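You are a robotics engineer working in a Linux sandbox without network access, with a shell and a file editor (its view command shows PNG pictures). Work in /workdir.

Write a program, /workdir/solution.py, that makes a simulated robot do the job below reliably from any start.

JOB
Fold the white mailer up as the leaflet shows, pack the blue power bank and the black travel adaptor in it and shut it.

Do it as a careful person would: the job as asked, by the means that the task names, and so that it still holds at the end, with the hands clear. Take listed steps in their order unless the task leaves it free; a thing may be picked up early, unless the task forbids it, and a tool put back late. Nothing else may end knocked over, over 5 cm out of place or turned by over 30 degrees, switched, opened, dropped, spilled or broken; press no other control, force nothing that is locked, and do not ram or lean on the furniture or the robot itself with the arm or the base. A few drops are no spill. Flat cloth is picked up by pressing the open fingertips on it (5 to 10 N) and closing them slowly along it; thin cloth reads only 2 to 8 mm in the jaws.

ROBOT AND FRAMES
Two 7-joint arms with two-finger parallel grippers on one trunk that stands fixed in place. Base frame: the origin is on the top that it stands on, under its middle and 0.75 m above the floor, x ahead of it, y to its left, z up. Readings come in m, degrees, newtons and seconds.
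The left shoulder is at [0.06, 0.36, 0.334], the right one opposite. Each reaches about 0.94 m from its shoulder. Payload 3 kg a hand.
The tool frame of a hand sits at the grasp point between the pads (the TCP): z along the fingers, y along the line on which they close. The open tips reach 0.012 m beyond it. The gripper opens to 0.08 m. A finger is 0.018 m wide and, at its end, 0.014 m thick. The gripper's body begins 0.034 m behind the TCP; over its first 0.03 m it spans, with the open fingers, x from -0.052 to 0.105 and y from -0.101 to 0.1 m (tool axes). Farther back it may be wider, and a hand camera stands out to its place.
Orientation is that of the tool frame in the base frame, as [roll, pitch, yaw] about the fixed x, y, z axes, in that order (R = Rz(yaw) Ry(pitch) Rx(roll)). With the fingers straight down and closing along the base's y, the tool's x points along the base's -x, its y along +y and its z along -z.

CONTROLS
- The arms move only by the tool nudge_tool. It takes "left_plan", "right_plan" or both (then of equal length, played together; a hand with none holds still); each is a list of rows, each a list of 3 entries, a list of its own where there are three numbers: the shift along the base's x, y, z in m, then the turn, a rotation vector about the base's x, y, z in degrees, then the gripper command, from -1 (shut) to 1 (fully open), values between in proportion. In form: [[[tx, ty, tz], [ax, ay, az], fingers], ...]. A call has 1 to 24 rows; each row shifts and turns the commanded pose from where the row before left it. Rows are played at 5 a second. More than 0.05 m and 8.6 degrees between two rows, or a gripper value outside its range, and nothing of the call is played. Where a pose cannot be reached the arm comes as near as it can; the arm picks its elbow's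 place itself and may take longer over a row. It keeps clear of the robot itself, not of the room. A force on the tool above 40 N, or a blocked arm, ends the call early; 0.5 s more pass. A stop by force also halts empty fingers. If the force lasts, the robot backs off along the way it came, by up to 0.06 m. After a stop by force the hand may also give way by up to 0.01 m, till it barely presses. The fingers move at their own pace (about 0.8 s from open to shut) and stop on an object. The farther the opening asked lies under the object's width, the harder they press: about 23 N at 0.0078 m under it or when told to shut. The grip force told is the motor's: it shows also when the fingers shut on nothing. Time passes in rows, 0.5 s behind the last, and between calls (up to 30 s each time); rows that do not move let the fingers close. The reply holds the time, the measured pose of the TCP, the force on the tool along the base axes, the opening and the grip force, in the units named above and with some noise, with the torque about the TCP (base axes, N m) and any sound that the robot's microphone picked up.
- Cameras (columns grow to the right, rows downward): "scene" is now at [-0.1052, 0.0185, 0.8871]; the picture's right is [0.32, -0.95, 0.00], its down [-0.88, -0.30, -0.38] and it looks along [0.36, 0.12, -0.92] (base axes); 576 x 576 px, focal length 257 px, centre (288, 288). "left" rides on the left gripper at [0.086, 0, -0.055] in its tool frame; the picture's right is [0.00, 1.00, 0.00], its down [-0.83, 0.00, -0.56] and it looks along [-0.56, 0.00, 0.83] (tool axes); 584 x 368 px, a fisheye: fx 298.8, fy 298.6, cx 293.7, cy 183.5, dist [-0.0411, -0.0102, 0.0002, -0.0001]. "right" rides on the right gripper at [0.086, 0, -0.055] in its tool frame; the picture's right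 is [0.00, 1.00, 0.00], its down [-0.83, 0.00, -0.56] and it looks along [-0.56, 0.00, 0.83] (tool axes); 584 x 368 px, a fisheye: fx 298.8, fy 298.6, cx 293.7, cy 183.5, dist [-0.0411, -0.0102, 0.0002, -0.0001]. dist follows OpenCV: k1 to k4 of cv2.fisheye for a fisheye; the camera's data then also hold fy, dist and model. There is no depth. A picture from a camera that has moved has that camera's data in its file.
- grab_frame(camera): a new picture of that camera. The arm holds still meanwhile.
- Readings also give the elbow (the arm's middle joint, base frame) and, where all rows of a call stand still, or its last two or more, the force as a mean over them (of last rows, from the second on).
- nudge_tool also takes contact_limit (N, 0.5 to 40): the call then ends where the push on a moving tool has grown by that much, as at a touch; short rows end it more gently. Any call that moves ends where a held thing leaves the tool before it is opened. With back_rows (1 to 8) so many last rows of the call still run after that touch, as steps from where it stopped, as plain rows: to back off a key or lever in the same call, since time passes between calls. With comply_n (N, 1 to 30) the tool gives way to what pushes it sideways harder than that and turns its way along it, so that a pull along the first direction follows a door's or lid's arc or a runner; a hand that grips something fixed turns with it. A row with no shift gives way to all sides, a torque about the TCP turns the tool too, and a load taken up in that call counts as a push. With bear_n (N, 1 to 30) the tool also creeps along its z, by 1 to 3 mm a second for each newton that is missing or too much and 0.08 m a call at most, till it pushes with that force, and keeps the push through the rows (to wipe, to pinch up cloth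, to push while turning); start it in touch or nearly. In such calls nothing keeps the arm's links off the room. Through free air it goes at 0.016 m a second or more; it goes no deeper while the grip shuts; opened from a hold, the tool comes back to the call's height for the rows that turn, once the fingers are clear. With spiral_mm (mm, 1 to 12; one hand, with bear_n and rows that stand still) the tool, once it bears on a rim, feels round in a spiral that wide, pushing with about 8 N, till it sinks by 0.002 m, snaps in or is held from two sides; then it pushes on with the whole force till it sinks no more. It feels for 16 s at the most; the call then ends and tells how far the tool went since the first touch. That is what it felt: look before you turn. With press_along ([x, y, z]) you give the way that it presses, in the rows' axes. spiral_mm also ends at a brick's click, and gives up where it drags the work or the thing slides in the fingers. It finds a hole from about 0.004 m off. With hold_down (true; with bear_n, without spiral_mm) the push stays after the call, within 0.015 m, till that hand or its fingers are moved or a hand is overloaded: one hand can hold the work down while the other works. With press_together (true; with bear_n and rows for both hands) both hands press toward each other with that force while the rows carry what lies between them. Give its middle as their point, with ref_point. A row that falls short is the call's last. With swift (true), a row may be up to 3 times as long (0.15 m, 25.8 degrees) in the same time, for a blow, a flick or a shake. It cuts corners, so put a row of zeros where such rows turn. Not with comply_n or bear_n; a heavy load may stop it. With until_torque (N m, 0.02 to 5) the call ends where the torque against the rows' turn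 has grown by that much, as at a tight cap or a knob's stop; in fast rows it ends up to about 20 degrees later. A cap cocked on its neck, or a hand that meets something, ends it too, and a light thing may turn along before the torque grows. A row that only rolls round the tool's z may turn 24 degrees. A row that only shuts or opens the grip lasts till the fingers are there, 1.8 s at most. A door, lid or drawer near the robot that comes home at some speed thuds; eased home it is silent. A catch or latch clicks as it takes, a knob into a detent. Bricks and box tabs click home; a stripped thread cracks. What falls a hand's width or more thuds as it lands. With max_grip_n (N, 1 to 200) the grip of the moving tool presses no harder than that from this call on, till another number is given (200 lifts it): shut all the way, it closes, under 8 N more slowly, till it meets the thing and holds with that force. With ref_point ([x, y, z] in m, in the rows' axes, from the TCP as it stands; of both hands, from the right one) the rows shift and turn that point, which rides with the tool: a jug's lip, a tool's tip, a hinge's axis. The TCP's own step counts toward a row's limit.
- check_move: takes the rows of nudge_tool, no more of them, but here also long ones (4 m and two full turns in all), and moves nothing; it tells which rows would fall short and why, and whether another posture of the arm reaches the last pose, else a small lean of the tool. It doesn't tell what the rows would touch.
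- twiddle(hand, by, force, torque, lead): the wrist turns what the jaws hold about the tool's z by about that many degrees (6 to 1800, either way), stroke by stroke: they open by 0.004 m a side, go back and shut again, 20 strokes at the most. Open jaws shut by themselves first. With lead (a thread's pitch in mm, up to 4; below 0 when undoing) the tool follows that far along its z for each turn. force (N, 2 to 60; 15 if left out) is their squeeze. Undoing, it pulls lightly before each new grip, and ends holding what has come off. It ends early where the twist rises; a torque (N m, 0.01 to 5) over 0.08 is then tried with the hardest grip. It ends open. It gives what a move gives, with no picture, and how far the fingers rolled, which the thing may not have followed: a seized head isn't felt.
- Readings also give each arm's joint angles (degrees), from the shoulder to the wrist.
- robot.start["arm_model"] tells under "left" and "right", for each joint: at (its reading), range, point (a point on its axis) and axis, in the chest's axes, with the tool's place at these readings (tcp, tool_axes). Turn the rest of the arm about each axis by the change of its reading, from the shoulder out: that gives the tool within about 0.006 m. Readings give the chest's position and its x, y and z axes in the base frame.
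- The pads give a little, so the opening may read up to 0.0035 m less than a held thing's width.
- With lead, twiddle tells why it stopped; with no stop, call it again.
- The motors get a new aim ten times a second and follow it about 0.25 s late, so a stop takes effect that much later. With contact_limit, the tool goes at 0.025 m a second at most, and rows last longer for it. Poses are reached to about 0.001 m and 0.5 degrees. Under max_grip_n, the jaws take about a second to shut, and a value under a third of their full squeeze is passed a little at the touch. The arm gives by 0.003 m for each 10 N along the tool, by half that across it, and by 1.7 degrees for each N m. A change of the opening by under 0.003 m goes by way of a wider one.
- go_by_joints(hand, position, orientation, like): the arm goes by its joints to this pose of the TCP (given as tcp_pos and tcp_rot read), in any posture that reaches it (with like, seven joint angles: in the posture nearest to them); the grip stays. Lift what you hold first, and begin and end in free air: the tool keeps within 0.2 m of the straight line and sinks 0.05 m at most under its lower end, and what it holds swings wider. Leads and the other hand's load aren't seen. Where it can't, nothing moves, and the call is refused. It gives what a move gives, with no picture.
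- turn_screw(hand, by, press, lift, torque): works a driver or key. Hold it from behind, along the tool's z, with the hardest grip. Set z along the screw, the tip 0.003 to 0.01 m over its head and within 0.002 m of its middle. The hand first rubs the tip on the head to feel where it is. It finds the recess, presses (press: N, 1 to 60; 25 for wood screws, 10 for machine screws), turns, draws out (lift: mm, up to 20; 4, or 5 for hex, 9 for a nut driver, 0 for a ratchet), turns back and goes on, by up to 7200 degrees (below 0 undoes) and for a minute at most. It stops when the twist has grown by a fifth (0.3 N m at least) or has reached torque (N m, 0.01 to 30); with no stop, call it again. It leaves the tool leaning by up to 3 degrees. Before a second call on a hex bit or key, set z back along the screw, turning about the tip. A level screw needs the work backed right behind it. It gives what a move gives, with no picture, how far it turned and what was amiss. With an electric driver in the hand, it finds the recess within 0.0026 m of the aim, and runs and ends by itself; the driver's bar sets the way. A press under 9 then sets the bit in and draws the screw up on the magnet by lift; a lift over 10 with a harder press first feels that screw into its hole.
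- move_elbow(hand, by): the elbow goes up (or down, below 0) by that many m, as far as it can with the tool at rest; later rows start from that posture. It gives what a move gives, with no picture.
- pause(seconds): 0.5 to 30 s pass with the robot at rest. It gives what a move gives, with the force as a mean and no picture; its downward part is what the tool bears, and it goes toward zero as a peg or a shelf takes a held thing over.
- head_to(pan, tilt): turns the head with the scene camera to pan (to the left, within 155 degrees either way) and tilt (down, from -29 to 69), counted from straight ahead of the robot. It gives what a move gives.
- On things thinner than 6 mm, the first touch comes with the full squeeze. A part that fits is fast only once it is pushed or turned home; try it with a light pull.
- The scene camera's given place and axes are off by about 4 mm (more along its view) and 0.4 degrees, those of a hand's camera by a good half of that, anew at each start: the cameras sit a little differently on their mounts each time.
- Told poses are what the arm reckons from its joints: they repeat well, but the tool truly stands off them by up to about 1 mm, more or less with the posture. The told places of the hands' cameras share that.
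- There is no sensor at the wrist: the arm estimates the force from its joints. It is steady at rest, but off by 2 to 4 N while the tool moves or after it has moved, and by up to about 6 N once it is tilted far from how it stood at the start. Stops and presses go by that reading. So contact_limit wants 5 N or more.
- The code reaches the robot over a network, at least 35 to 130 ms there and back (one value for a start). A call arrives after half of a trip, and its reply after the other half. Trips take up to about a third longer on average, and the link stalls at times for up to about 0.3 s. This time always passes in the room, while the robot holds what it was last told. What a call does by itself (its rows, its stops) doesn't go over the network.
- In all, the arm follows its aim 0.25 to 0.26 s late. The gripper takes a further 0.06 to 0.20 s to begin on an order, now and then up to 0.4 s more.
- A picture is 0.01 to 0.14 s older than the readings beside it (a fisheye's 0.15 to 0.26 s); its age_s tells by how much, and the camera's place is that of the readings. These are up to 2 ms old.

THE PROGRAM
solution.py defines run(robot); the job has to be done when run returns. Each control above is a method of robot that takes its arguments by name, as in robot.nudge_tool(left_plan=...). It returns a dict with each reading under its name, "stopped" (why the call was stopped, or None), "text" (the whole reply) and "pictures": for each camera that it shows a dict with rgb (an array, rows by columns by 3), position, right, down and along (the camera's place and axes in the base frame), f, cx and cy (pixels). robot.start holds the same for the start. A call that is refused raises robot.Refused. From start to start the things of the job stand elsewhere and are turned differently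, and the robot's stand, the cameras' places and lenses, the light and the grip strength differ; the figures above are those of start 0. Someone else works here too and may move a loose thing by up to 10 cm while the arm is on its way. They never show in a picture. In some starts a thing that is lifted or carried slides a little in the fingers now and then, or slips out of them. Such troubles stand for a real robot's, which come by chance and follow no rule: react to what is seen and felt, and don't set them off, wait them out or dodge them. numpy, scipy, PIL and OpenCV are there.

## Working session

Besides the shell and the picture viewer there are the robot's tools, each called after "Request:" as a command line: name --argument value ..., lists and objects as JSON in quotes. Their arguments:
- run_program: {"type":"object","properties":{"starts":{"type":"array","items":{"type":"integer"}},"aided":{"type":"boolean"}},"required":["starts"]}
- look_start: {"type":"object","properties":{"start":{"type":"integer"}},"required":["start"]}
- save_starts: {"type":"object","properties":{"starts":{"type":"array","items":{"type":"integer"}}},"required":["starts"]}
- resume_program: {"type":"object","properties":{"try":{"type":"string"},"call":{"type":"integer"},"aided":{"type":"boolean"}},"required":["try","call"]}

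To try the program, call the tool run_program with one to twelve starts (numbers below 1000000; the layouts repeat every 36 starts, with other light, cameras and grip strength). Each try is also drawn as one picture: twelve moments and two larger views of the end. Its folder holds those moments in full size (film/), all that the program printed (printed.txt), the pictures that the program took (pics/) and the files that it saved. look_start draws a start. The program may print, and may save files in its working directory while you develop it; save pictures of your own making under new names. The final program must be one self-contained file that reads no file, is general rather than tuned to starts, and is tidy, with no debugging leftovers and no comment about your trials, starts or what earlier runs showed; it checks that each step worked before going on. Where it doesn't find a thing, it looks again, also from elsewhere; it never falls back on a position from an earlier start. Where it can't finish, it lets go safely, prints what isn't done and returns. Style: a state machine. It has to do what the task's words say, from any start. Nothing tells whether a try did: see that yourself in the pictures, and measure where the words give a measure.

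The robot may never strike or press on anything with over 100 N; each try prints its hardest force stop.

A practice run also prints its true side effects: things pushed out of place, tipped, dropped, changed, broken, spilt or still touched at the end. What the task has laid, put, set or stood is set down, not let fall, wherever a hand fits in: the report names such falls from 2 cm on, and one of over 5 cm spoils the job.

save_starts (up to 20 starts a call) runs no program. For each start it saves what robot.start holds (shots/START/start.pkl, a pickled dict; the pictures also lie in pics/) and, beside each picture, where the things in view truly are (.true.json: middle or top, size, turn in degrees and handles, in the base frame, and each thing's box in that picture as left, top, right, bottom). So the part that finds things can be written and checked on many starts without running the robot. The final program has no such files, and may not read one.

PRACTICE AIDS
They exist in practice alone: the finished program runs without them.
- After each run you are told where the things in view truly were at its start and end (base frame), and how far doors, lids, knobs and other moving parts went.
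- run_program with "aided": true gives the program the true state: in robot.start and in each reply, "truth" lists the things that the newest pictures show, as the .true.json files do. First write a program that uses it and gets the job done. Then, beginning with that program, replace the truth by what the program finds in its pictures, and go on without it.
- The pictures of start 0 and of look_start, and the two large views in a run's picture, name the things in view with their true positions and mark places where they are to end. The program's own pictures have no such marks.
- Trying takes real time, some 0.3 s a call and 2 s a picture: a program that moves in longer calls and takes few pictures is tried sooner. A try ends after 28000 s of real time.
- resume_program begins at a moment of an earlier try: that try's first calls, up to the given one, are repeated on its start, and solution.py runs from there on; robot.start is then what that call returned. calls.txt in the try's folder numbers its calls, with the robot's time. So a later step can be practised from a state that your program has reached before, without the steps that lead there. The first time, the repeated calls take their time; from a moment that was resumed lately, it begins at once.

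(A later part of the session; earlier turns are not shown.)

View /workdir/tmp/a.png

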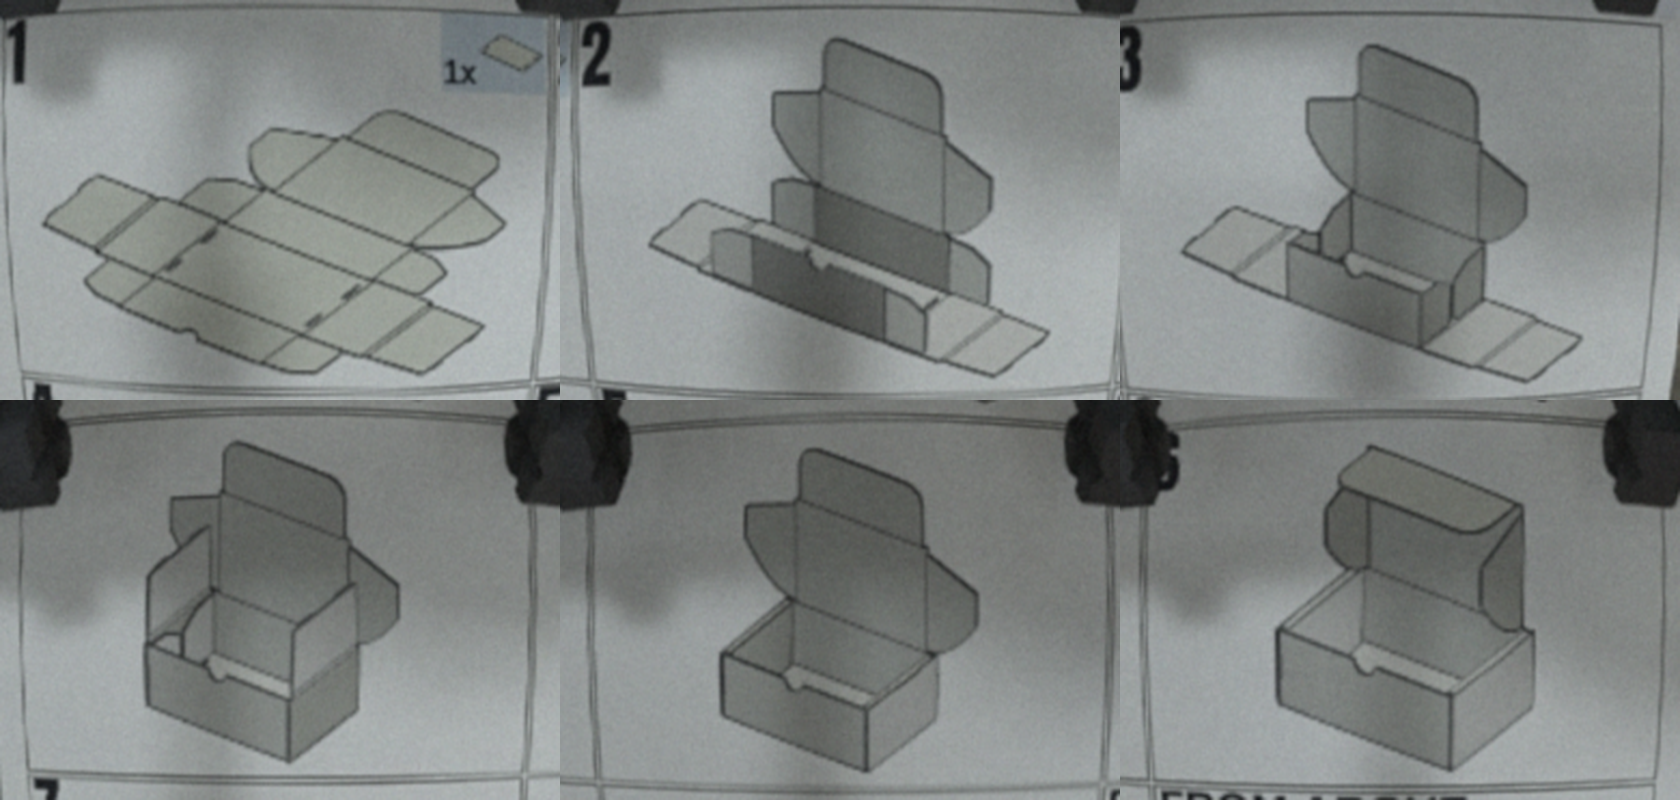

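View /workdir/tmp/b.png

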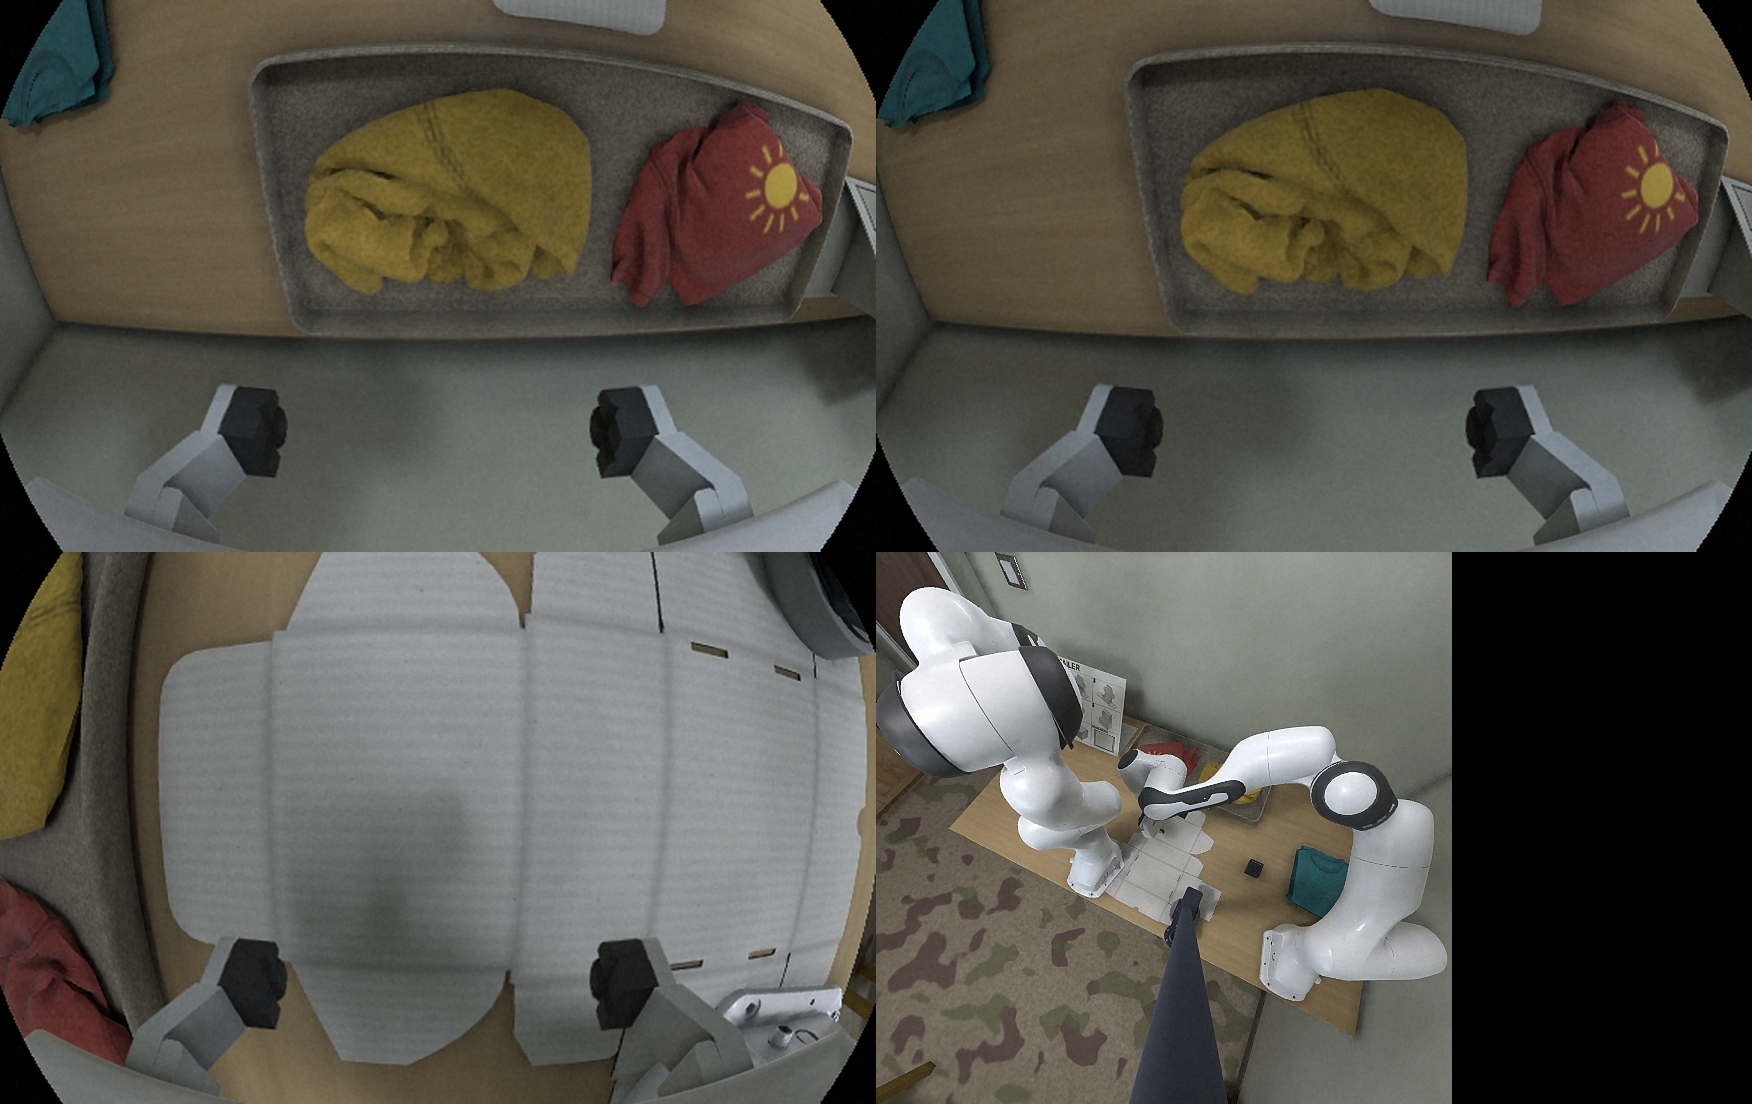

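```bash
cd /workdir; python3 -c "import mujoco" 2>&1 | tail -1; python3 -c "import matplotlib" 2>&1 | tail -1; pip list 2>/dev/null | head -30; mkdir -p dev; cat > dev/lib.py <<'EOF'
import numpy as np, json, math
from scipy.spatial.transform import Rotation as Rot
DOWN=np.diag([-1.,1,-1])
def Rx(a): return Rot.from_euler('x',a,degrees=True).as_matrix()
def Ry(a): return Rot.from_euler('y',a,degrees=True).as_matrix()
def Rz(a): return Rot.from_euler('z',a,degrees=True).as_matrix()
def rpy(R): return Rot.from_matrix(R).as_euler('xyz',degrees=True).tolist()
def V(*a): return np.array(a,float)
CAM=V(0.086,0,-0.055)
LOG=open('log.txt','w')
def log(*a):
    print(*a,file=LOG); LOG.flush()
np.set_printoptions(precision=4,suppress=True,linewidth=200)
SH={'front wall':'F','back wall':'B','lid':'L','tuck flap':'T','left front ear':'lfe','right front ear':'rfe','left back ear':'lbe','right back ear':'rbe','left outer wall':'lo','left wall top':'lt','left inner wall':'li','right outer wall':'ro','right wall top':'rt','right inner wall':'ri','left lid wing':'lw','right lid wing':'rw'}
class Rig:
    def __init__(s,robot):
        s.robot=robot; s.r=robot.start; s.cmd={}; s.g={}; s.box=None; s.ang={}; s.n=0; s.things={}
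        for h in ('left','right'):
            s.cmd[h]=s.pose(h); s.g[h]=s.r[h+'_finger_gap'] if s.r[h+'_grip_force']<3 else 0
        s.take(s.r)
    def pose(s,h): return V(*s.r[h+'_tcp_pos']),Rot.from_euler('xyz',s.r[h+'_tcp_rot'],degrees=True).as_matrix()
    def take(s,r):
        s.r=r; s.seen={}
        tr=r.get('truth',[])
        if isinstance(tr,dict): tr=tr.get('things',[])
        for t in tr:
            n=t['name']; s.things[n]=t
            if n=='white mailer': s.box=(V(*t['centre']),t['yaw'],t.get('tilt'))
            elif n.startswith('white mailer ') and n[13:] in SH: s.ang[SH[n[13:]]]=t['now']; s.seen[SH[n[13:]]]=t['now']
    def call(s,name,**kw):
        r=getattr(s.robot,name)(**kw); s.n+=1; s.take(r); return r
    def say(s,tag,hands='lr'):
        r=s.r; o=f"[{s.n}] {tag} t={r['time_s']:.1f}"
        for h in ('left','right'):
            if h[0] in hands: o+=f" | {h[0]} {V(*r[h+'_tcp_pos'])} e{np.round((s.pose(h)[0]-s.cmd[h][0])*1000,1)} F{V(*r[h+'_contact_force'])} g{r[h+'_finger_gap']*1000:.1f}"
        if r['stopped']: o+=' STOP '+str(r['stopped'])
        extra=[l for l in r['text'].split('\n') if not l.startswith(('left_','right_','time_s','chest','head pan','pictures','truth'))]
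        log(o,'| box',s.box,' '.join(f'{k}={v:.0f}' for k,v in s.seen.items() if abs(v)>0.5),' '.join(extra)[:300])
    def look(s,c='scene'): return s.call('grab_frame',camera=c)
    def goj(s,h,p,R,like=None):
        kw={} if like is None else dict(like=like)
        s.call('go_by_joints',hand=h,position=[float(v) for v in p],orientation=rpy(R),**kw); s.cmd[h]=(np.array(p,float),R)
    def move(s,left=None,right=None,step=0.04,turn=8,hold=0,**kw):
        """waypoints (p,R,gap); lists of equal length"""
        W={h:(w if isinstance(w,list) else [w]) for h,w in (('left',left),('right',right)) if w is not None}
        rows={h:[] for h in W}; cur={h:(s.cmd[h][0],s.cmd[h][1],s.g[h]) for h in W}
        for i in range(max(len(w) for w in W.values())):
            n=1; D={}
            for h in W:
                p,R,g=W[h][min(i,len(W[h])-1)]
                p=cur[h][0] if p is None else np.array(p,float); R=cur[h][1] if R is None else R; g=cur[h][2] if g is None else g
                dp=p-cur[h][0]; dr=Rot.from_matrix(R@cur[h][1].T).as_rotvec(degrees=True)
                n=max(n,math.ceil(np.linalg.norm(dp)/step-1e-9),math.ceil(np.linalg.norm(dr)/turn-1e-9)); D[h]=(dp,dr,cur[h][2],g); cur[h]=(p,R,g)
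            for h in W:
                dp,dr,g0,g=D[h]
                for k in range(n): rows[h].append([(dp/n).tolist(),(dr/n).tolist(),float(np.clip(g/0.04-1,-1,1))])
        for h in W:
            for k in range(hold): rows[h].append([[0,0,0],[0,0,0],rows[h][-1][2]])
        N=len(next(iter(rows.values())))
        for a in range(0,N,24):
            r=s.call('nudge_tool',**{h+'_plan':rows[h][a:a+24] for h in W},**kw)
            if r['stopped']: break
        for h in W:
            s.g[h]=cur[h][2]
            s.cmd[h]=s.pose(h) if r['stopped'] else cur[h][:2]
        return r
    def B(s,x,y,z):
        c,yaw,_=s.box; return V(c[0],c[1],0)+Rz(yaw)@V(x,y,z)
    def BR(s): return Rz(s.box[1])
EOF
cat > dev/e1.py <<'EOF'
def run(robot):
    g=Rig(robot); log(g.box)
    g.move(left=([0.25,0.3,0.25],Rz(-90)@DOWN,0.08),right=([0.25,-0.25,0.25],Rz(90)@DOWN,0.0)); g.say('up'); log(g.r['text']); log(g.r['pictures'].keys())
    g.look('right'); g.look('left'); g.look()
    # table touch, right
    g.move(right=([0.33,-0.19,0.022],None,None)); g.say('above','r')
    for z in (0.014,0.013,0.012,0.011,0.010,0.009,0.008):
        g.move(right=([0.33,-0.19,z],None,None),step=0.003,hold=3); g.say('z%.3f'%z,'r')
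    g.move(right=([0.33,-0.19,0.03],None,None),hold=2); g.say('back','r')
    g.move(right=([0.33,-0.25,0.2],None,None))
    # press on the base with the left and drag
    R=g.BR()@Rz(180)@DOWN
    g.move(left=(g.B(0,0.0,0.2),R,0.08)); g.move(left=(g.B(0,0.0,0.025),R,0.08),hold=2); g.say('over','l'); g.look('left')
    for z in (0.016,0.015,0.014,0.013,0.012):
        g.move(left=(g.B(0,0,z),None,None),step=0.003,hold=3); g.say('z%.3f'%z,'l')
    g.move(left=([0.24,0.0,0.012],Rz(-90)@DOWN,None),step=0.01,hold=2); g.say('drag','l'); g.look(); g.say('seen','l')
    g.move(left=([0.24,0.0,0.05],None,None)); g.move(left=([0.24,0.25,0.25],None,None)); g.look(); g.say('off','l')
EOF
cat > dev/mk.sh <<'EOF'
#!/bin/bash
cd /workdir; cat dev/lib.py "$@" > solution.py; python3 -m py_compile solution.py
EOF
chmod +x dev/mk.sh; dev/mk.sh dev/e1.py
```

```text
ModuleNotFoundError: No module named 'matplotlib'
```

Request:
run_program --starts '[26]' --aided true

```text
start 26: the program crashed; ended at 30 s after 24 calls; force stops 1, the hardest at 40 N; side effects: post box front is still touched; picture: runs/005_start26/film.png
truly, at the start (base frame, m): white mailer middle [0.228, 0.082, 0.002], turned 87.0 degrees; blue power bank middle [0.26, -0.279, 0.011], turned 77.0 degrees; white mailer inside top [0.224, 0.082, 0.003], turned 87.0 degrees; black travel adaptor middle [0.312, 0.379, 0.013], turned 155.0 degrees; white mailer right front ear middle [0.33, 0.195, 0.002], turned to -0.0 degrees (shut 90.0, open 0.0); white mailer right inner wall middle [0.238, 0.291, 0.002], turned to 0.0 degrees (shut 90.0, open 0.0); white mailer right wall top middle [0.236, 0.252, 0.002], turned to 0.0 degrees (shut 90.0, open 0.0); white mailer right outer wall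 middle [0.234, 0.212, 0.002], turned to 0.0 degrees (shut 90.0, open 0.0)
truly, at the end (base frame, m): white mailer middle [0.229, 0.077, 0.002], turned 87.0 degrees; blue power bank middle [0.26, -0.279, 0.011], turned 77.0 degrees; white mailer inside top [0.225, 0.077, 0.003], turned 87.0 degrees; black travel adaptor middle [0.312, 0.379, 0.013], turned 155.0 degrees; white mailer front wall middle [0.326, 0.072, 0.002], turned to 0.0 degrees (shut 90.0, open 0.0); white mailer back wall middle [0.131, 0.082, 0.002], turned to -0.0 degrees (shut 90.0, open 0.0); white mailer right outer wall middle [0.235, 0.207, 0.002], turned to 0.0 degrees (shut 90.0, open 0.0); white mailer left outer wall middle [0.222, -0.053, 0.002], turned to 0.0 degrees (shut 90.0, open 0.0); white mailer right front ear middle [0.331, 0.19, 0.002], turned to 0.1 degrees (shut 90.0, open 0.0); white mailer left front ear middle [0.319, -0.045, 0.002], turned to 0.1 degrees (shut 90.0, open 0.0); white mailer right back ear middle [0.138, 0.2, 0.002], turned to 0.0 degrees (shut 90.0, open 0.0); white mailer left back ear middle [0.126, -0.035, 0.002], turned to 0.0 degrees (shut 90.0, open 0.0); white mailer right wall top middle [0.238, 0.247, 0.002], turned to -0.0 degrees (shut 90.0, open 0.0); white mailer left wall top middle [0.22, -0.093, 0.002], turned to -0.0 degrees (shut 90.0, open 0.0); white mailer right inner wall middle [0.24, 0.286, 0.002], turned to -0.0 degrees (shut 90.0, open 0.0); white mailer left inner wall middle [0.218, -0.132, 0.002], turned to -0.0 degrees (shut 90.0, open 0.0)
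truly, parts that move: white mailer right front ear turns from 90 (shut) to 0 (open) degrees: -0 at the start, -0 to 0.1 on the way, 0.1 at the end; white mailer right inner wall turns from 90 (shut) to 0 (open) degrees: 0 at the start, 0 to 0 on the way, -0 at the end; white mailer right wall top turns from 90 (shut) to 0 (open) degrees: 0 at the start, 0 to 0 on the way, -0 at the end; white mailer right outer wall turns from 90 (shut) to 0 (open) degrees: 0 at the start, 0 to 0 on the way, 0 at the end; white mailer left inner wall turns from 90 (shut) to 0 (open) degrees: 0 at the start, 0 to 0 on the way, -0 at the end; white mailer left wall top turns from 90 (shut) to 0 (open) degrees: 0 at the start, 0 to 0 on the way, -0 at the end; white mailer right back ear turns from 90 (shut) to 0 (open) degrees: 0 at the start, 0 to 0 on the way, 0 at the end; white mailer left outer wall turns from 90 (shut) to 0 (open) degrees: 0 at the start, 0 to 0 on the way, 0 at the end
Traceback (most recent call last):
  File "solution.py", line 85, in run
    g.move(left=([0.24,0.0,0.012],Rz(-90)@DOWN,None),step=0.01,hold=2); g.say('drag','l'); g.look(); g.say('seen','l')
                                                                                                     ~~~~~^^^^^^^^^^^^
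  File "solution.py", line 33, in say
    r=s.r; o=f"[{s.n}] {tag} t={r['time_s']:.1f}"
                                ~^^^^^^^^^^
KeyError: 'time_s'
```

```bash
cd /workdir; d=$(ls -d runs/* | tail -1); ls $d $d/pics; cat $d/log.txt | cut -c1-260
```

```text
runs/005_start26:
calls.txt
film
film.png
log.txt
pics
printed.txt
solution.py

runs/005_start26/pics:
000_left.json
000_left.png
000_right.json
000_right.png
000_scene.json
000_scene.png
002_right.json
002_right.png
003_left.json
003_left.png
004_scene.json
004_scene.png
020_left.json
020_left.png
028_scene.json
028_scene.png
(array([0.228, 0.082, 0.002]), 87.0, 0)
[1] up t=4.3 | l [0.2708 0.3051 0.2509] e[20.8  5.1  0.9] F[-0.2  0.5  0.3] g80.0 | r [ 0.2493 -0.2493  0.25  ] e[-0.7  0.7  0. ] F[1.7 0.1 0.1] g0.0 | box (array([0.228, 0.082, 0.002]), 87.0, 0)  left hand out of reach, approached as far as the arm can: row 1
time_s: 4.3
left_tcp_pos: [0.2708, 0.3051, 0.2509]
left_tcp_rot: [-179.9, -0.2, 96.0]
left_contact_force: [-0.2, 0.5, 0.3]
left_wrist_torque: [-0.22, -0.11, -0.02]
left_finger_gap: 0.08
left_grip_force: 0.1
left_joint angles: [69.5, -98.6, -55.4, 173.7, -56.4, 102.3, -19.8]
left_elbow: [0.012, 0.683, 0.333]
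left hand out of reach, approached as far as the arm can: row 12 (row 12: joint 2, 4 at its end (1 is at the shoulder); short by 0.022 m and 6.0 degrees)
right_tcp_pos: [0.2493, -0.2493, 0.25]
right_tcp_rot: [180.0, 0.2, -90.0]
right_contact_force: [1.7, 0.1, 0.1]
right_wrist_torque: [0.09, 0.1, 0.0]
right_finger_gap: 0.0
right_grip_force: 30.7
right_joint angles: [84.4, -98.1, -55.7, 173.9, -56.5, 101.3, -10.8]
right_elbow: [0.097, -0.6848, 0.336]
left joints allow a turn about the tool's z of: [0.0, -20.0]
right joints allow a turn about the tool's z of: [10.0, -10.0]
chest position: [0.0001, 0.0, 0.3339]
chest axes: [[1.0, 0.0001, 0.0], [-0.0001, 1.0, 0.0001], [0.0, -0.0001, 1.0]]
head pan, tilt: [0.2, 68.6]
dict_keys([])
[5] above t=5.4 | r [ 0.2571 -0.2443  0.2337] e[-72.9 -54.3 211.7] F[1.4 0.3 0.6] g0.0 | box (array([0.228, 0.082, 0.002]), 87.0, 0)  right hand out of reach, approached as far as the arm can: row 1 (row 1: the arm would meet the robot's body; short by 0.017 m
[6] z0.014 t=6.4 | r [ 0.2581 -0.2443  0.2311] e[-71.9 -54.3 217.1] F[ 1.7 -0.2  0.9] g0.0 | box (array([0.228, 0.082, 0.002]), 87.0, 0)  right hand out of reach, approached as far as the arm can: row 2 (row 2: the arm would meet the robot's body; short by 0.0
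[7] z0.013 t=7.8 | r [ 0.2581 -0.2443  0.2312] e[-71.9 -54.3 218.2] F[ 1.6 -0.3  0.8] g0.0 | box (array([0.228, 0.082, 0.002]), 87.0, 0)  right joints allow a turn about the tool's z of: [20.0, -20.0]
[8] z0.012 t=9.1 | r [ 0.2581 -0.2443  0.2312] e[-71.9 -54.3 219.2] F[ 1.4 -0.6  0.9] g0.0 | box (array([0.228, 0.082, 0.002]), 87.0, 0)  right joints allow a turn about the tool's z of: [20.0, -20.0]
[9] z0.011 t=10.5 | r [ 0.2581 -0.2443  0.2312] e[-71.9 -54.3 220.2] F[ 1.5 -0.5  0.6] g0.0 | box (array([0.228, 0.082, 0.002]), 87.0, 0)  right joints allow a turn about the tool's z of: [20.0, -20.0]
[10] z0.010 t=11.8 | r [ 0.258  -0.2443  0.2312] e[-72.  -54.3 221.2] F[ 1.2 -0.3  0.5] g0.0 | box (array([0.228, 0.082, 0.002]), 87.0, 0)  right joints allow a turn about the tool's z of: [20.0, -20.0]
[11] z0.009 t=13.2 | r [ 0.2581 -0.2443  0.2312] e[-71.9 -54.3 222.2] F[ 1.2 -0.5  0.7] g0.0 | box (array([0.228, 0.082, 0.002]), 87.0, 0)  right joints allow a turn about the tool's z of: [20.0, -20.0]
[12] z0.008 t=14.6 | r [ 0.2581 -0.2443  0.2312] e[-71.9 -54.3 223.2] F[ 1.2 -0.4  0.6] g0.0 | box (array([0.228, 0.082, 0.002]), 87.0, 0)  right joints allow a turn about the tool's z of: [20.0, -20.0]
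[13] back t=15.8 | r [ 0.258  -0.2443  0.2533] e[-72.  -54.3 223.3] F[-0.2  0.7 -0.6] g0.0 | box (array([0.228, 0.082, 0.002]), 87.0, 0)  right joints allow a turn about the tool's z of: [20.0, -20.0]
[16] over t=21.1 | l [0.2483 0.087  0.0262] e[20.3  5.   1.2] F[ 0.4 -1.   0.2] g80.0 | box (array([0.228, 0.082, 0.002]), 87.0, 0)  left joints allow a turn about the tool's z of: [230.0, -90.0]
[18] z0.016 t=22.9 | l [0.2486 0.0872 0.0169] e[20.6  5.2  0.9] F[1.  1.3 0.4] g80.0 | box (array([0.228, 0.082, 0.002]), 87.0, 0)  left joints allow a turn about the tool's z of: [230.0, -90.0]
[19] z0.015 t=24.2 | l [0.2486 0.0872 0.0169] e[20.6  5.2  1.9] F[0.8 1.4 0.5] g80.0 | box (array([0.228, 0.082, 0.002]), 87.0, 0)  left joints allow a turn about the tool's z of: [230.0, -90.0]
[20] z0.014 t=25.6 | l [0.2486 0.0873 0.0159] e[20.6  5.3  1.9] F[ 1.   0.3 -0.2] g80.0 | box (array([0.228, 0.082, 0.002]), 87.0, 0)  left joints allow a turn about the tool's z of: [230.0, -90.0]
[21] z0.013 t=27.0 | l [0.2486 0.0873 0.0155] e[20.6  5.3  2.5] F[-0.3  1.1  3.2] g80.0 | box (array([0.228, 0.082, 0.002]), 87.0, 0)  left joints allow a turn about the tool's z of: [230.0, -90.0]
[22] z0.012 t=28.4 | l [0.2486 0.0873 0.0154] e[20.6  5.3  3.4] F[0.  1.2 6.6] g80.0 | box (array([0.228, 0.082, 0.002]), 87.0, 0)  left joints allow a turn about the tool's z of: [230.0, -90.0]
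[23] drag t=29.4 | l [0.2498 0.0768 0.0155] e[0. 0. 0.] F[ 0.1  0.3 -0.5] g80.0 STOP stopped in row 3 (left hand): the force on the tool passed its limit at 40 N (the readings are from after the stop); the commanded pose is now the measured one | box (array([0
```

View /workdir/runs/005_start26/film.png

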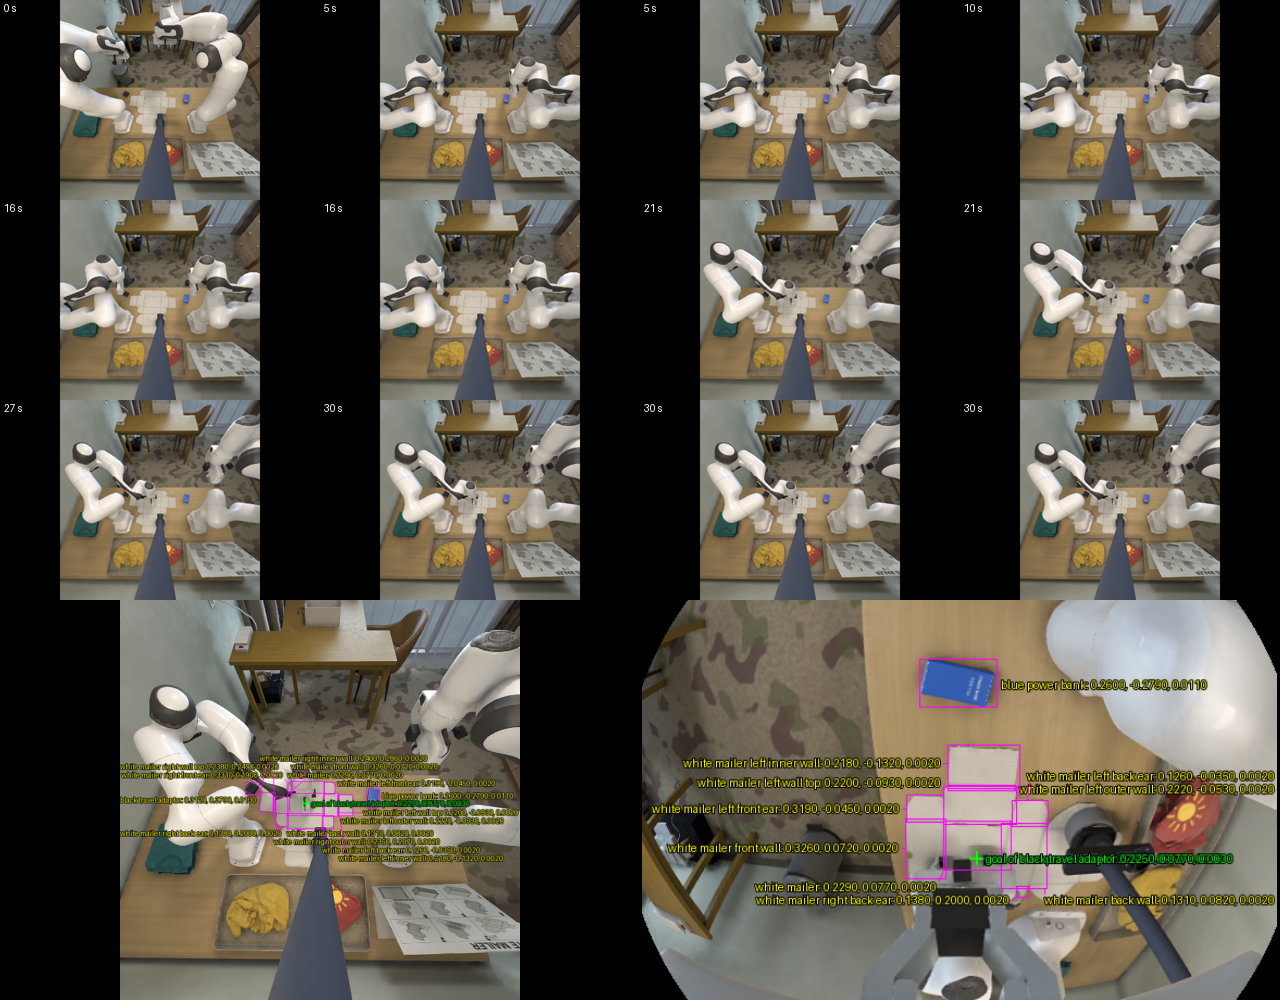

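```bash
cd /workdir; d=runs/005_start26; ls -la --time-style=full-iso $d $d/film $d/pics | cut -c24- | head -50; python3 -c "
from PIL import Image
P='$d/pics/'
W=Image.new('RGB',(584*2,368*2))
for i,n in enumerate(['002_right','003_left','020_left']): W.paste(Image.open(P+n+'.png'),((i%2)*584,(i//2)*368))
W.paste(Image.open(P+'028_scene.png').crop((150,200,442,384)).resize((584,368),Image.LANCZOS),(584,368))
W.save('tmp/a.png')"
```

```text
t    4096 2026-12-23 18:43:43.937875902 +0000 .
t    4096 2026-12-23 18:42:25.133872579 +0000 ..
t     487 1970-01-01 00:00:00.000000000 +0000 calls.txt
t    4096 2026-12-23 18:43:43.925875902 +0000 film
t 1074964 1970-01-01 00:00:00.000000000 +0000 film.png
t    5388 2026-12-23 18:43:11.613874539 +0000 log.txt
t    4096 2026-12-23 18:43:12.720713857 +0000 pics
t     679 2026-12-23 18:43:12.737874586 +0000 printed.txt
t    5375 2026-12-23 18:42:25.137996423 +0000 solution.py



t   4096 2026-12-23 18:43:43.925875902 +0000 .
t   4096 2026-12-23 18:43:43.937875902 +0000 ..
t 223594 1970-01-01 00:00:00.000000000 +0000 00_0s.png
t 224005 1970-01-01 00:00:00.000000000 +0000 01_5s.png
t 224005 1970-01-01 00:00:00.000000000 +0000 02_5s.png
t 203365 1970-01-01 00:00:00.000000000 +0000 03_10s.png
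t 203254 1970-01-01 00:00:00.000000000 +0000 04_16s.png
t 203254 1970-01-01 00:00:00.000000000 +0000 05_16s.png
t 205469 1970-01-01 00:00:00.000000000 +0000 06_21s.png
t 205469 1970-01-01 00:00:00.000000000 +0000 07_21s.png
t 205196 1970-01-01 00:00:00.000000000 +0000 08_27s.png
t 224332 1970-01-01 00:00:00.000000000 +0000 09_30s.png
t 224332 1970-01-01 00:00:00.000000000 +0000 10_30s.png
t 224707 1970-01-01 00:00:00.000000000 +0000 11_30s.png



t   4096 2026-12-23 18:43:12.720713857 +0000 .
t   4096 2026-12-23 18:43:43.937875902 +0000 ..
t    275 1970-01-01 00:00:00.000000000 +0000 000_left.json
t 344726 1970-01-01 00:00:00.000000000 +0000 000_left.png
t    275 1970-01-01 00:00:00.000000000 +0000 000_right.json
t 302845 1970-01-01 00:00:00.000000000 +0000 000_right.png
t    195 1970-01-01 00:00:00.000000000 +0000 000_scene.json
t 431036 1970-01-01 00:00:00.000000000 +0000 000_scene.png
t    273 1970-01-01 00:00:00.000000000 +0000 002_right.json
t 309661 1970-01-01 00:00:00.000000000 +0000 002_right.png
t    278 1970-01-01 00:00:00.000000000 +0000 003_left.json
t 353771 1970-01-01 00:00:00.000000000 +0000 003_left.png
t    195 1970-01-01 00:00:00.000000000 +0000 004_scene.json
t 433221 1970-01-01 00:00:00.000000000 +0000 004_scene.png
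t    278 1970-01-01 00:00:00.000000000 +0000 020_left.json
t 337035 1970-01-01 00:00:00.000000000 +0000 020_left.png
t    195 1970-01-01 00:00:00.000000000 +0000 028_scene.json
t 433508 1970-01-01 00:00:00.000000000 +0000 028_scene.png
```

View /workdir/tmp/a.png

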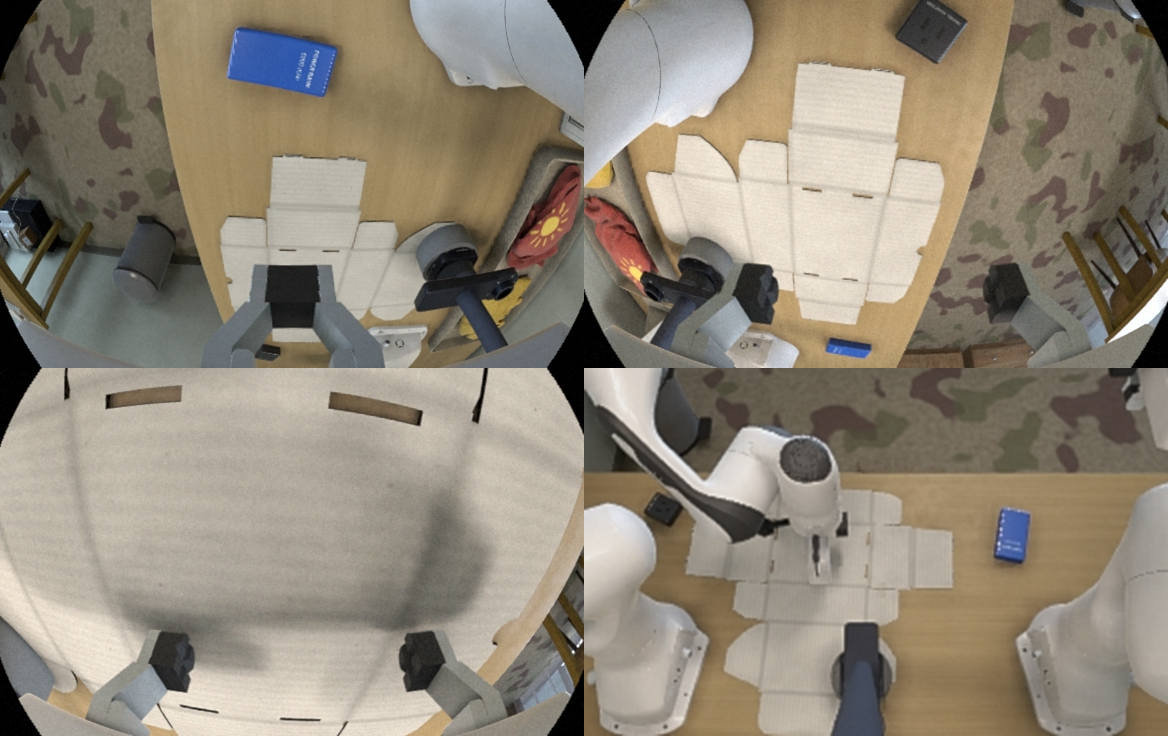

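```bash
cd /workdir; python3 - <<'EOF'
import re
s=open('dev/lib.py').read()
s=s.replace("""        s.r=r; s.seen={}
""","""        if 'time_s' in r: s.r=r
        s.seen={}
""")
s=s.replace("""extra=[l for l in r['text'].split('\\n') if not l.startswith(('left_','right_','time_s','chest','head pan','pictures','truth'))]
        log(o,'| box',s.box,""","""extra=[l for l in r['text'].split('\\n') if not l.startswith(('left_','right_','time_s','chest','head pan','pictures','truth','left joints','right joints','stopped'))]
        log(o,'| box',s.box[0],s.box[1],s.box[2],""")
s=s.replace("""            s.cmd[h]=s.pose(h) if r['stopped'] else cur[h][:2]""","""            s.cmd[h]=s.pose(h) if r['stopped'] or (h+' hand out of reach') in r['text'] else cur[h][:2]""")
s=s.replace("""F{V(*r[h+'_contact_force'])} g{""","""F{V(*r[h+'_contact_force'])} g{""")
open('dev/lib.py','w').write(s)
EOF
cat > dev/e2.py <<'EOF'
def run(robot):
    g=Rig(robot); log(g.box)
    R=g.BR()@Rz(180)@DOWN
    g.move(right=([0.45,-0.3,0.3],Rz(60)@DOWN,0.0))
    g.move(left=([0.35,0.1,0.25],R,0.06)); g.say('up','l')
    g.move(left=(g.B(0,0.0,0.025),R,0.06),hold=2); g.say('over','l')
    g.move(left=(g.B(0,0,0.0125),None,None),step=0.004,hold=3); g.say('press','l'); log(g.r['left_joint angles'])
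    p=g.cmd['left'][0].copy()
    for d,n,st in (([0.003,0,0],4,0.002),([0.01,0,0],2,0.002),([0,-0.003,0],4,0.002),([0,-0.02,0],1,0.004),([0,-0.02,0],1,0.008),([0,-0.03,0],1,0.015)):
        for i in range(n):
            p=p+d
            g.move(left=(p,None,None),step=st,hold=2); g.say('drag%s'%d,'l')
    g.look(); g.say('seen','l')
    g.move(left=(None,Rz(-90)@DOWN,None),turn=1,hold=2); g.say('turn','l')
    g.move(left=(g.cmd['left'][0]+[0,0,0.05],None,None)); g.say('off','l')
EOF
dev/mk.sh dev/e2.py
```

```text
(no output)
```

Request:
run_program --starts '[26]' --aided true

```text
start 26: the program ran to its end; ended at 30 s after 20 calls; force stops 6, the hardest at 40 N; side effects: none; picture: runs/006_start26/film.png
truly, at the start (base frame, m): white mailer middle [0.228, 0.082, 0.002], turned 87.0 degrees; blue power bank middle [0.26, -0.279, 0.011], turned 77.0 degrees; white mailer inside top [0.224, 0.082, 0.003], turned 87.0 degrees; black travel adaptor middle [0.312, 0.379, 0.013], turned 155.0 degrees; white mailer right front ear middle [0.33, 0.195, 0.002], turned to -0.0 degrees (shut 90.0, open 0.0); white mailer right inner wall middle [0.238, 0.291, 0.002], turned to 0.0 degrees (shut 90.0, open 0.0); white mailer right wall top middle [0.236, 0.252, 0.002], turned to 0.0 degrees (shut 90.0, open 0.0); white mailer right outer wall middle [0.234, 0.212, 0.002], turned to 0.0 degrees (shut 90.0, open 0.0)
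truly, at the end (base frame, m): white mailer middle [0.236, 0.071, 0.002], turned 87.0 degrees; blue power bank middle [0.26, -0.279, 0.011], turned 77.0 degrees; white mailer inside top [0.232, 0.071, 0.003], turned 87.0 degrees; black travel adaptor middle [0.312, 0.379, 0.013], turned 155.0 degrees; white mailer front wall middle [0.334, 0.066, 0.002], turned to 0.0 degrees (shut 90.0, open 0.0); white mailer left outer wall middle [0.229, -0.059, 0.002], turned to 0.0 degrees (shut 90.0, open 0.0); white mailer left front ear middle [0.326, -0.052, 0.002], turned to 0.1 degrees (shut 90.0, open 0.0); white mailer back wall middle [0.138, 0.077, 0.002], turned to -0.0 degrees (shut 90.0, open 0.0); white mailer left wall top middle [0.227, -0.098, 0.002], turned to -0.0 degrees (shut 90.0, open 0.0); white mailer left back ear middle [0.133, -0.041, 0.002], turned to 0.0 degrees (shut 90.0, open 0.0); white mailer right outer wall middle [0.243, 0.201, 0.002], turned to 0.1 degrees (shut 90.0, open 0.0); white mailer right front ear middle [0.339, 0.183, 0.002], turned to 0.0 degrees (shut 90.0, open 0.0); white mailer left inner wall middle [0.225, -0.138, 0.002], turned to -0.0 degrees (shut 90.0, open 0.0); white mailer right back ear middle [0.146, 0.194, 0.002], turned to 0.0 degrees (shut 90.0, open 0.0); white mailer right wall top middle [0.245, 0.241, 0.002], turned to 0.0 degrees (shut 90.0, open 0.0); white mailer lid middle [0.042, 0.082, 0.002], turned to 0.0 degrees (shut 90.0, open 0.0)
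truly, parts that move: white mailer right front ear turns from 90 (shut) to 0 (open) degrees: -0 at the start, -0 to -0 on the way, 0 at the end; white mailer right inner wall turns from 90 (shut) to 0 (open) degrees: 0 at the start, 0 to 0 on the way, -0 at the end; white mailer right wall top turns from 90 (shut) to 0 (open) degrees: 0 at the start, 0 to 0 on the way, 0 at the end; white mailer right outer wall turns from 90 (shut) to 0 (open) degrees: 0 at the start, 0 to 0.2 on the way, 0.1 at the end; white mailer left inner wall turns from 90 (shut) to 0 (open) degrees: 0 at the start, 0 to 0 on the way, -0 at the end; white mailer left front ear turns from 90 (shut) to 0 (open) degrees: -0 at the start, -0 to 0.1 on the way, 0.1 at the end; white mailer left wall top turns from 90 (shut) to 0 (open) degrees: 0 at the start, 0 to 0 on the way, -0 at the end; white mailer front wall turns from 90 (shut) to 0 (open) degrees: 0 at the start, 0 to 0 on the way, 0 at the end
```

```bash
cd /workdir; d=$(ls -d runs/* | tail -1); cat $d/log.txt | cut -c1-260
```

```text
(array([0.228, 0.082, 0.002]), 87.0, 0)
[2] up t=5.3 | l [0.3498 0.0999 0.2501] e[-0.2 -0.1  0.1] F[0.9 0.9 1.4] g60.0 | box [0.228 0.082 0.002] 87.0 0  
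[3] over t=7.7 | l [0.2284 0.0819 0.0258] e[ 0.4 -0.1  0.8] F[1.1 0.2 0.8] g60.0 | box [0.228 0.082 0.002] 87.0 0  
[4] press t=9.7 | l [0.229  0.0823 0.0153] e[1.  0.3 2.8] F[-0.6  2.9  8. ] g59.8 | box [0.228 0.082 0.002] 87.0 0  
[54.1, 18.2, -3.5, 163.6, -32.5, -2.0, -9.7]
[5] drag[0.003, 0, 0] t=11.0 | l [0.2314 0.0824 0.0154] e[0.4 0.4 2.9] F[-3.1  1.5  8. ] g60.1 | box [0.229 0.082 0.002] 87.0 0  
[6] drag[0.003, 0, 0] t=12.4 | l [0.2347 0.0827 0.0154] e[0.7 0.7 2.9] F[-2.4  1.2  8.6] g60.1 | box [0.229 0.082 0.002] 87.0 0  
[7] drag[0.003, 0, 0] t=13.8 | l [0.2378 0.0827 0.0152] e[0.8 0.7 2.7] F[-2.7  1.2  8.2] g59.8 | box [0.231 0.082 0.002] 87.0 0  
[8] drag[0.003, 0, 0] t=15.1 | l [0.2404 0.0827 0.0152] e[0.4 0.7 2.7] F[-1.6  2.2  8. ] g59.8 | box [0.231 0.082 0.002] 87.0 0  
[9] drag[0.01, 0, 0] t=16.6 | l [0.2466 0.0827 0.0152] e[0. 0. 0.] F[-0.3  0.4  0.7] g60.0 STOP stopped in row 5 (left hand): the force on the tool passed its limit at 40 N (the readings are from after the stop); the commanded pose is now the measured one | bo
[10] drag[0.01, 0, 0] t=18.9 | l [0.2594 0.0815 0.0154] e[-0.6 -0.5  2.9] F[-4.2  1.6 10.2] g59.8 | box [0.235 0.081 0.002] 87.0 0  stops so far: 1, the hardest at 40 N
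[11] drag[0, -0.003, 0] t=20.3 | l [0.2603 0.0792 0.0154] e[0.3 0.2 2.9] F[-0.6  4.1 12.2] g59.7 | box [0.235 0.08  0.002] 87.0 0  stops so far: 1, the hardest at 40 N
[12] drag[0, -0.003, 0] t=21.3 | l [0.2599 0.0777 0.0154] e[0. 0. 0.] F[0.1 0.2 0.5] g59.8 STOP stopped in row 3 (left hand): the force on the tool passed its limit at 40 N (the readings are from after the stop); the commanded pose is now the measured one | bo
[13] drag[0, -0.003, 0] t=22.9 | l [0.26   0.0739 0.0153] e[0.  0.9 2.8] F[-0.1  5.6 10.4] g60.0 | box [0.236 0.078 0.002] 87.0 0  stops so far: 2, the hardest at 40 N
[14] drag[0, -0.003, 0] t=24.0 | l [0.2603 0.0715 0.0155] e[0. 0. 0.] F[-0.2  1.1  1.5] g60.0 STOP stopped in row 3 (left hand): the force on the tool passed its limit at 40 N (the readings are from after the stop); the commanded pose is now the measured one |
[15] drag[0, -0.02, 0] t=25.5 | l [0.2602 0.0615 0.0154] e[0. 0. 0.] F[0.5 0.5 2.5] g60.0 STOP stopped in row 5 (left hand): the force on the tool passed its limit at 40 N (the readings are from after the stop); the commanded pose is now the measured one | box
[16] drag[0, -0.02, 0] t=26.8 | l [0.2595 0.0432 0.0157] e[0. 0. 0.] F[-1.2  0.2  2.3] g60.0 STOP stopped in row 4 (left hand): the force on the tool passed its limit at 40 N (the readings are from after the stop); the commanded pose is now the measured one | 
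[17] drag[0, -0.03, 0] t=27.7 | l [0.2606 0.0378 0.0155] e[0. 0. 0.] F[ 0.7 -0.6 -0.1] g60.0 STOP stopped in row 2 (left hand): the force on the tool passed its limit at 40 N (the readings are from after the stop); the commanded pose is now the measured one | 
[18] seen t=27.7 | l [0.2606 0.0378 0.0155] e[0. 0. 0.] F[ 0.7 -0.6 -0.1] g60.0 STOP stopped in row 2 (left hand): the force on the tool passed its limit at 40 N (the readings are from after the stop); the commanded pose is now the measured one | box [0.236 0.
[19] turn t=29.3 | l [0.2606 0.0377 0.0155] e[ 0.  -0.1  0. ] F[ 1.  -0.5  0.1] g60.0 | box [0.236 0.071 0.002] 87.0 0  stops so far: 6, the hardest at 40 N
[20] off t=30.3 | l [0.2613 0.0378 0.0654] e[ 0.7  0.  -0.1] F[ 1.1 -0.6 -0.5] g60.0 | box [0.236 0.071 0.002] 87.0 0  stops so far: 6, the hardest at 40 N
```

```bash
cd /workdir; python3 - <<'EOF'
s=open('dev/lib.py').read()
s=s.replace("'left joints','right joints','stopped'","'left joints','right joints','stopped','stops so far'")
s=s.replace("""o+=' STOP '+str(r['stopped'])""","""o+=' STOP '+str(r['stopped'])[:90]""")
open('dev/lib.py','w').write(s)
EOF
cat > dev/e3.py <<'EOF'
TIP=0.0124
def run(robot):
    g=Rig(robot); log(g.box)
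    Rr=g.BR()@DOWN            # camera on -X side
    Rl=g.BR()@Rz(-270)@DOWN   # camera on the front side
    g.move(left=[([0.45,0.25,0.28],Rz(-90)@DOWN,0.0),([0.42,0.2,0.25],Rl,0.0)],right=([0.35,-0.2,0.25],Rr,0.08)); g.say('up')
    g.look('left'); g.look(); log(list(g.seen))
    g.move(right=(g.B(-0.16,0,0.025),Rr,0.08),left=(g.B(0.03,-0.134-0.009-0.008,0.025),Rl,0),hold=1); g.say('over')
    g.move(right=(g.B(-0.16,0,TIP+0.003-0.005),None,None),left=(g.B(0.03,-0.151,TIP-0.001),None,None),step=0.004,hold=3); g.say('press')
    B0=g.box
    def P(y,z):
        return V(B0[0][0],B0[0][1],0)+Rz(B0[1])@V(0.03,y,z)
    g.move(left=(P(-0.151,TIP+0.001),None,None),step=0.004,hold=2); g.say('hover','l')
    for y in (-0.146,-0.144,-0.143,-0.142,-0.141):
        g.move(left=(P(y,TIP+0.001),None,None),step=0.002,hold=2); g.say('in %.3f'%y,'l')
    g.look('left')
    L=0.0725
    def arc(a,bias): return (P(-0.0615-L*np.cos(np.radians(a))-0.009+bias,TIP+0.001+L*np.sin(np.radians(a))),None,None)
    a0=0
    for a in (4,8,14,20,30):
        g.move(left=[arc(b,0.002+b/30*0.003) for b in np.linspace(a0,a,5)[1:]],hold=1); g.say('arc %d'%a,'l'); a0=a
    g.look('left')
    g.move(left=(g.cmd['left'][0]+Rz(B0[1])@V(0,-0.025,0),None,None),step=0.01,hold=2); g.say('release','l')
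    g.call('pause',seconds=3); g.say('wait','l')
EOF
dev/mk.sh dev/e3.py
```

```text
(no output)
```

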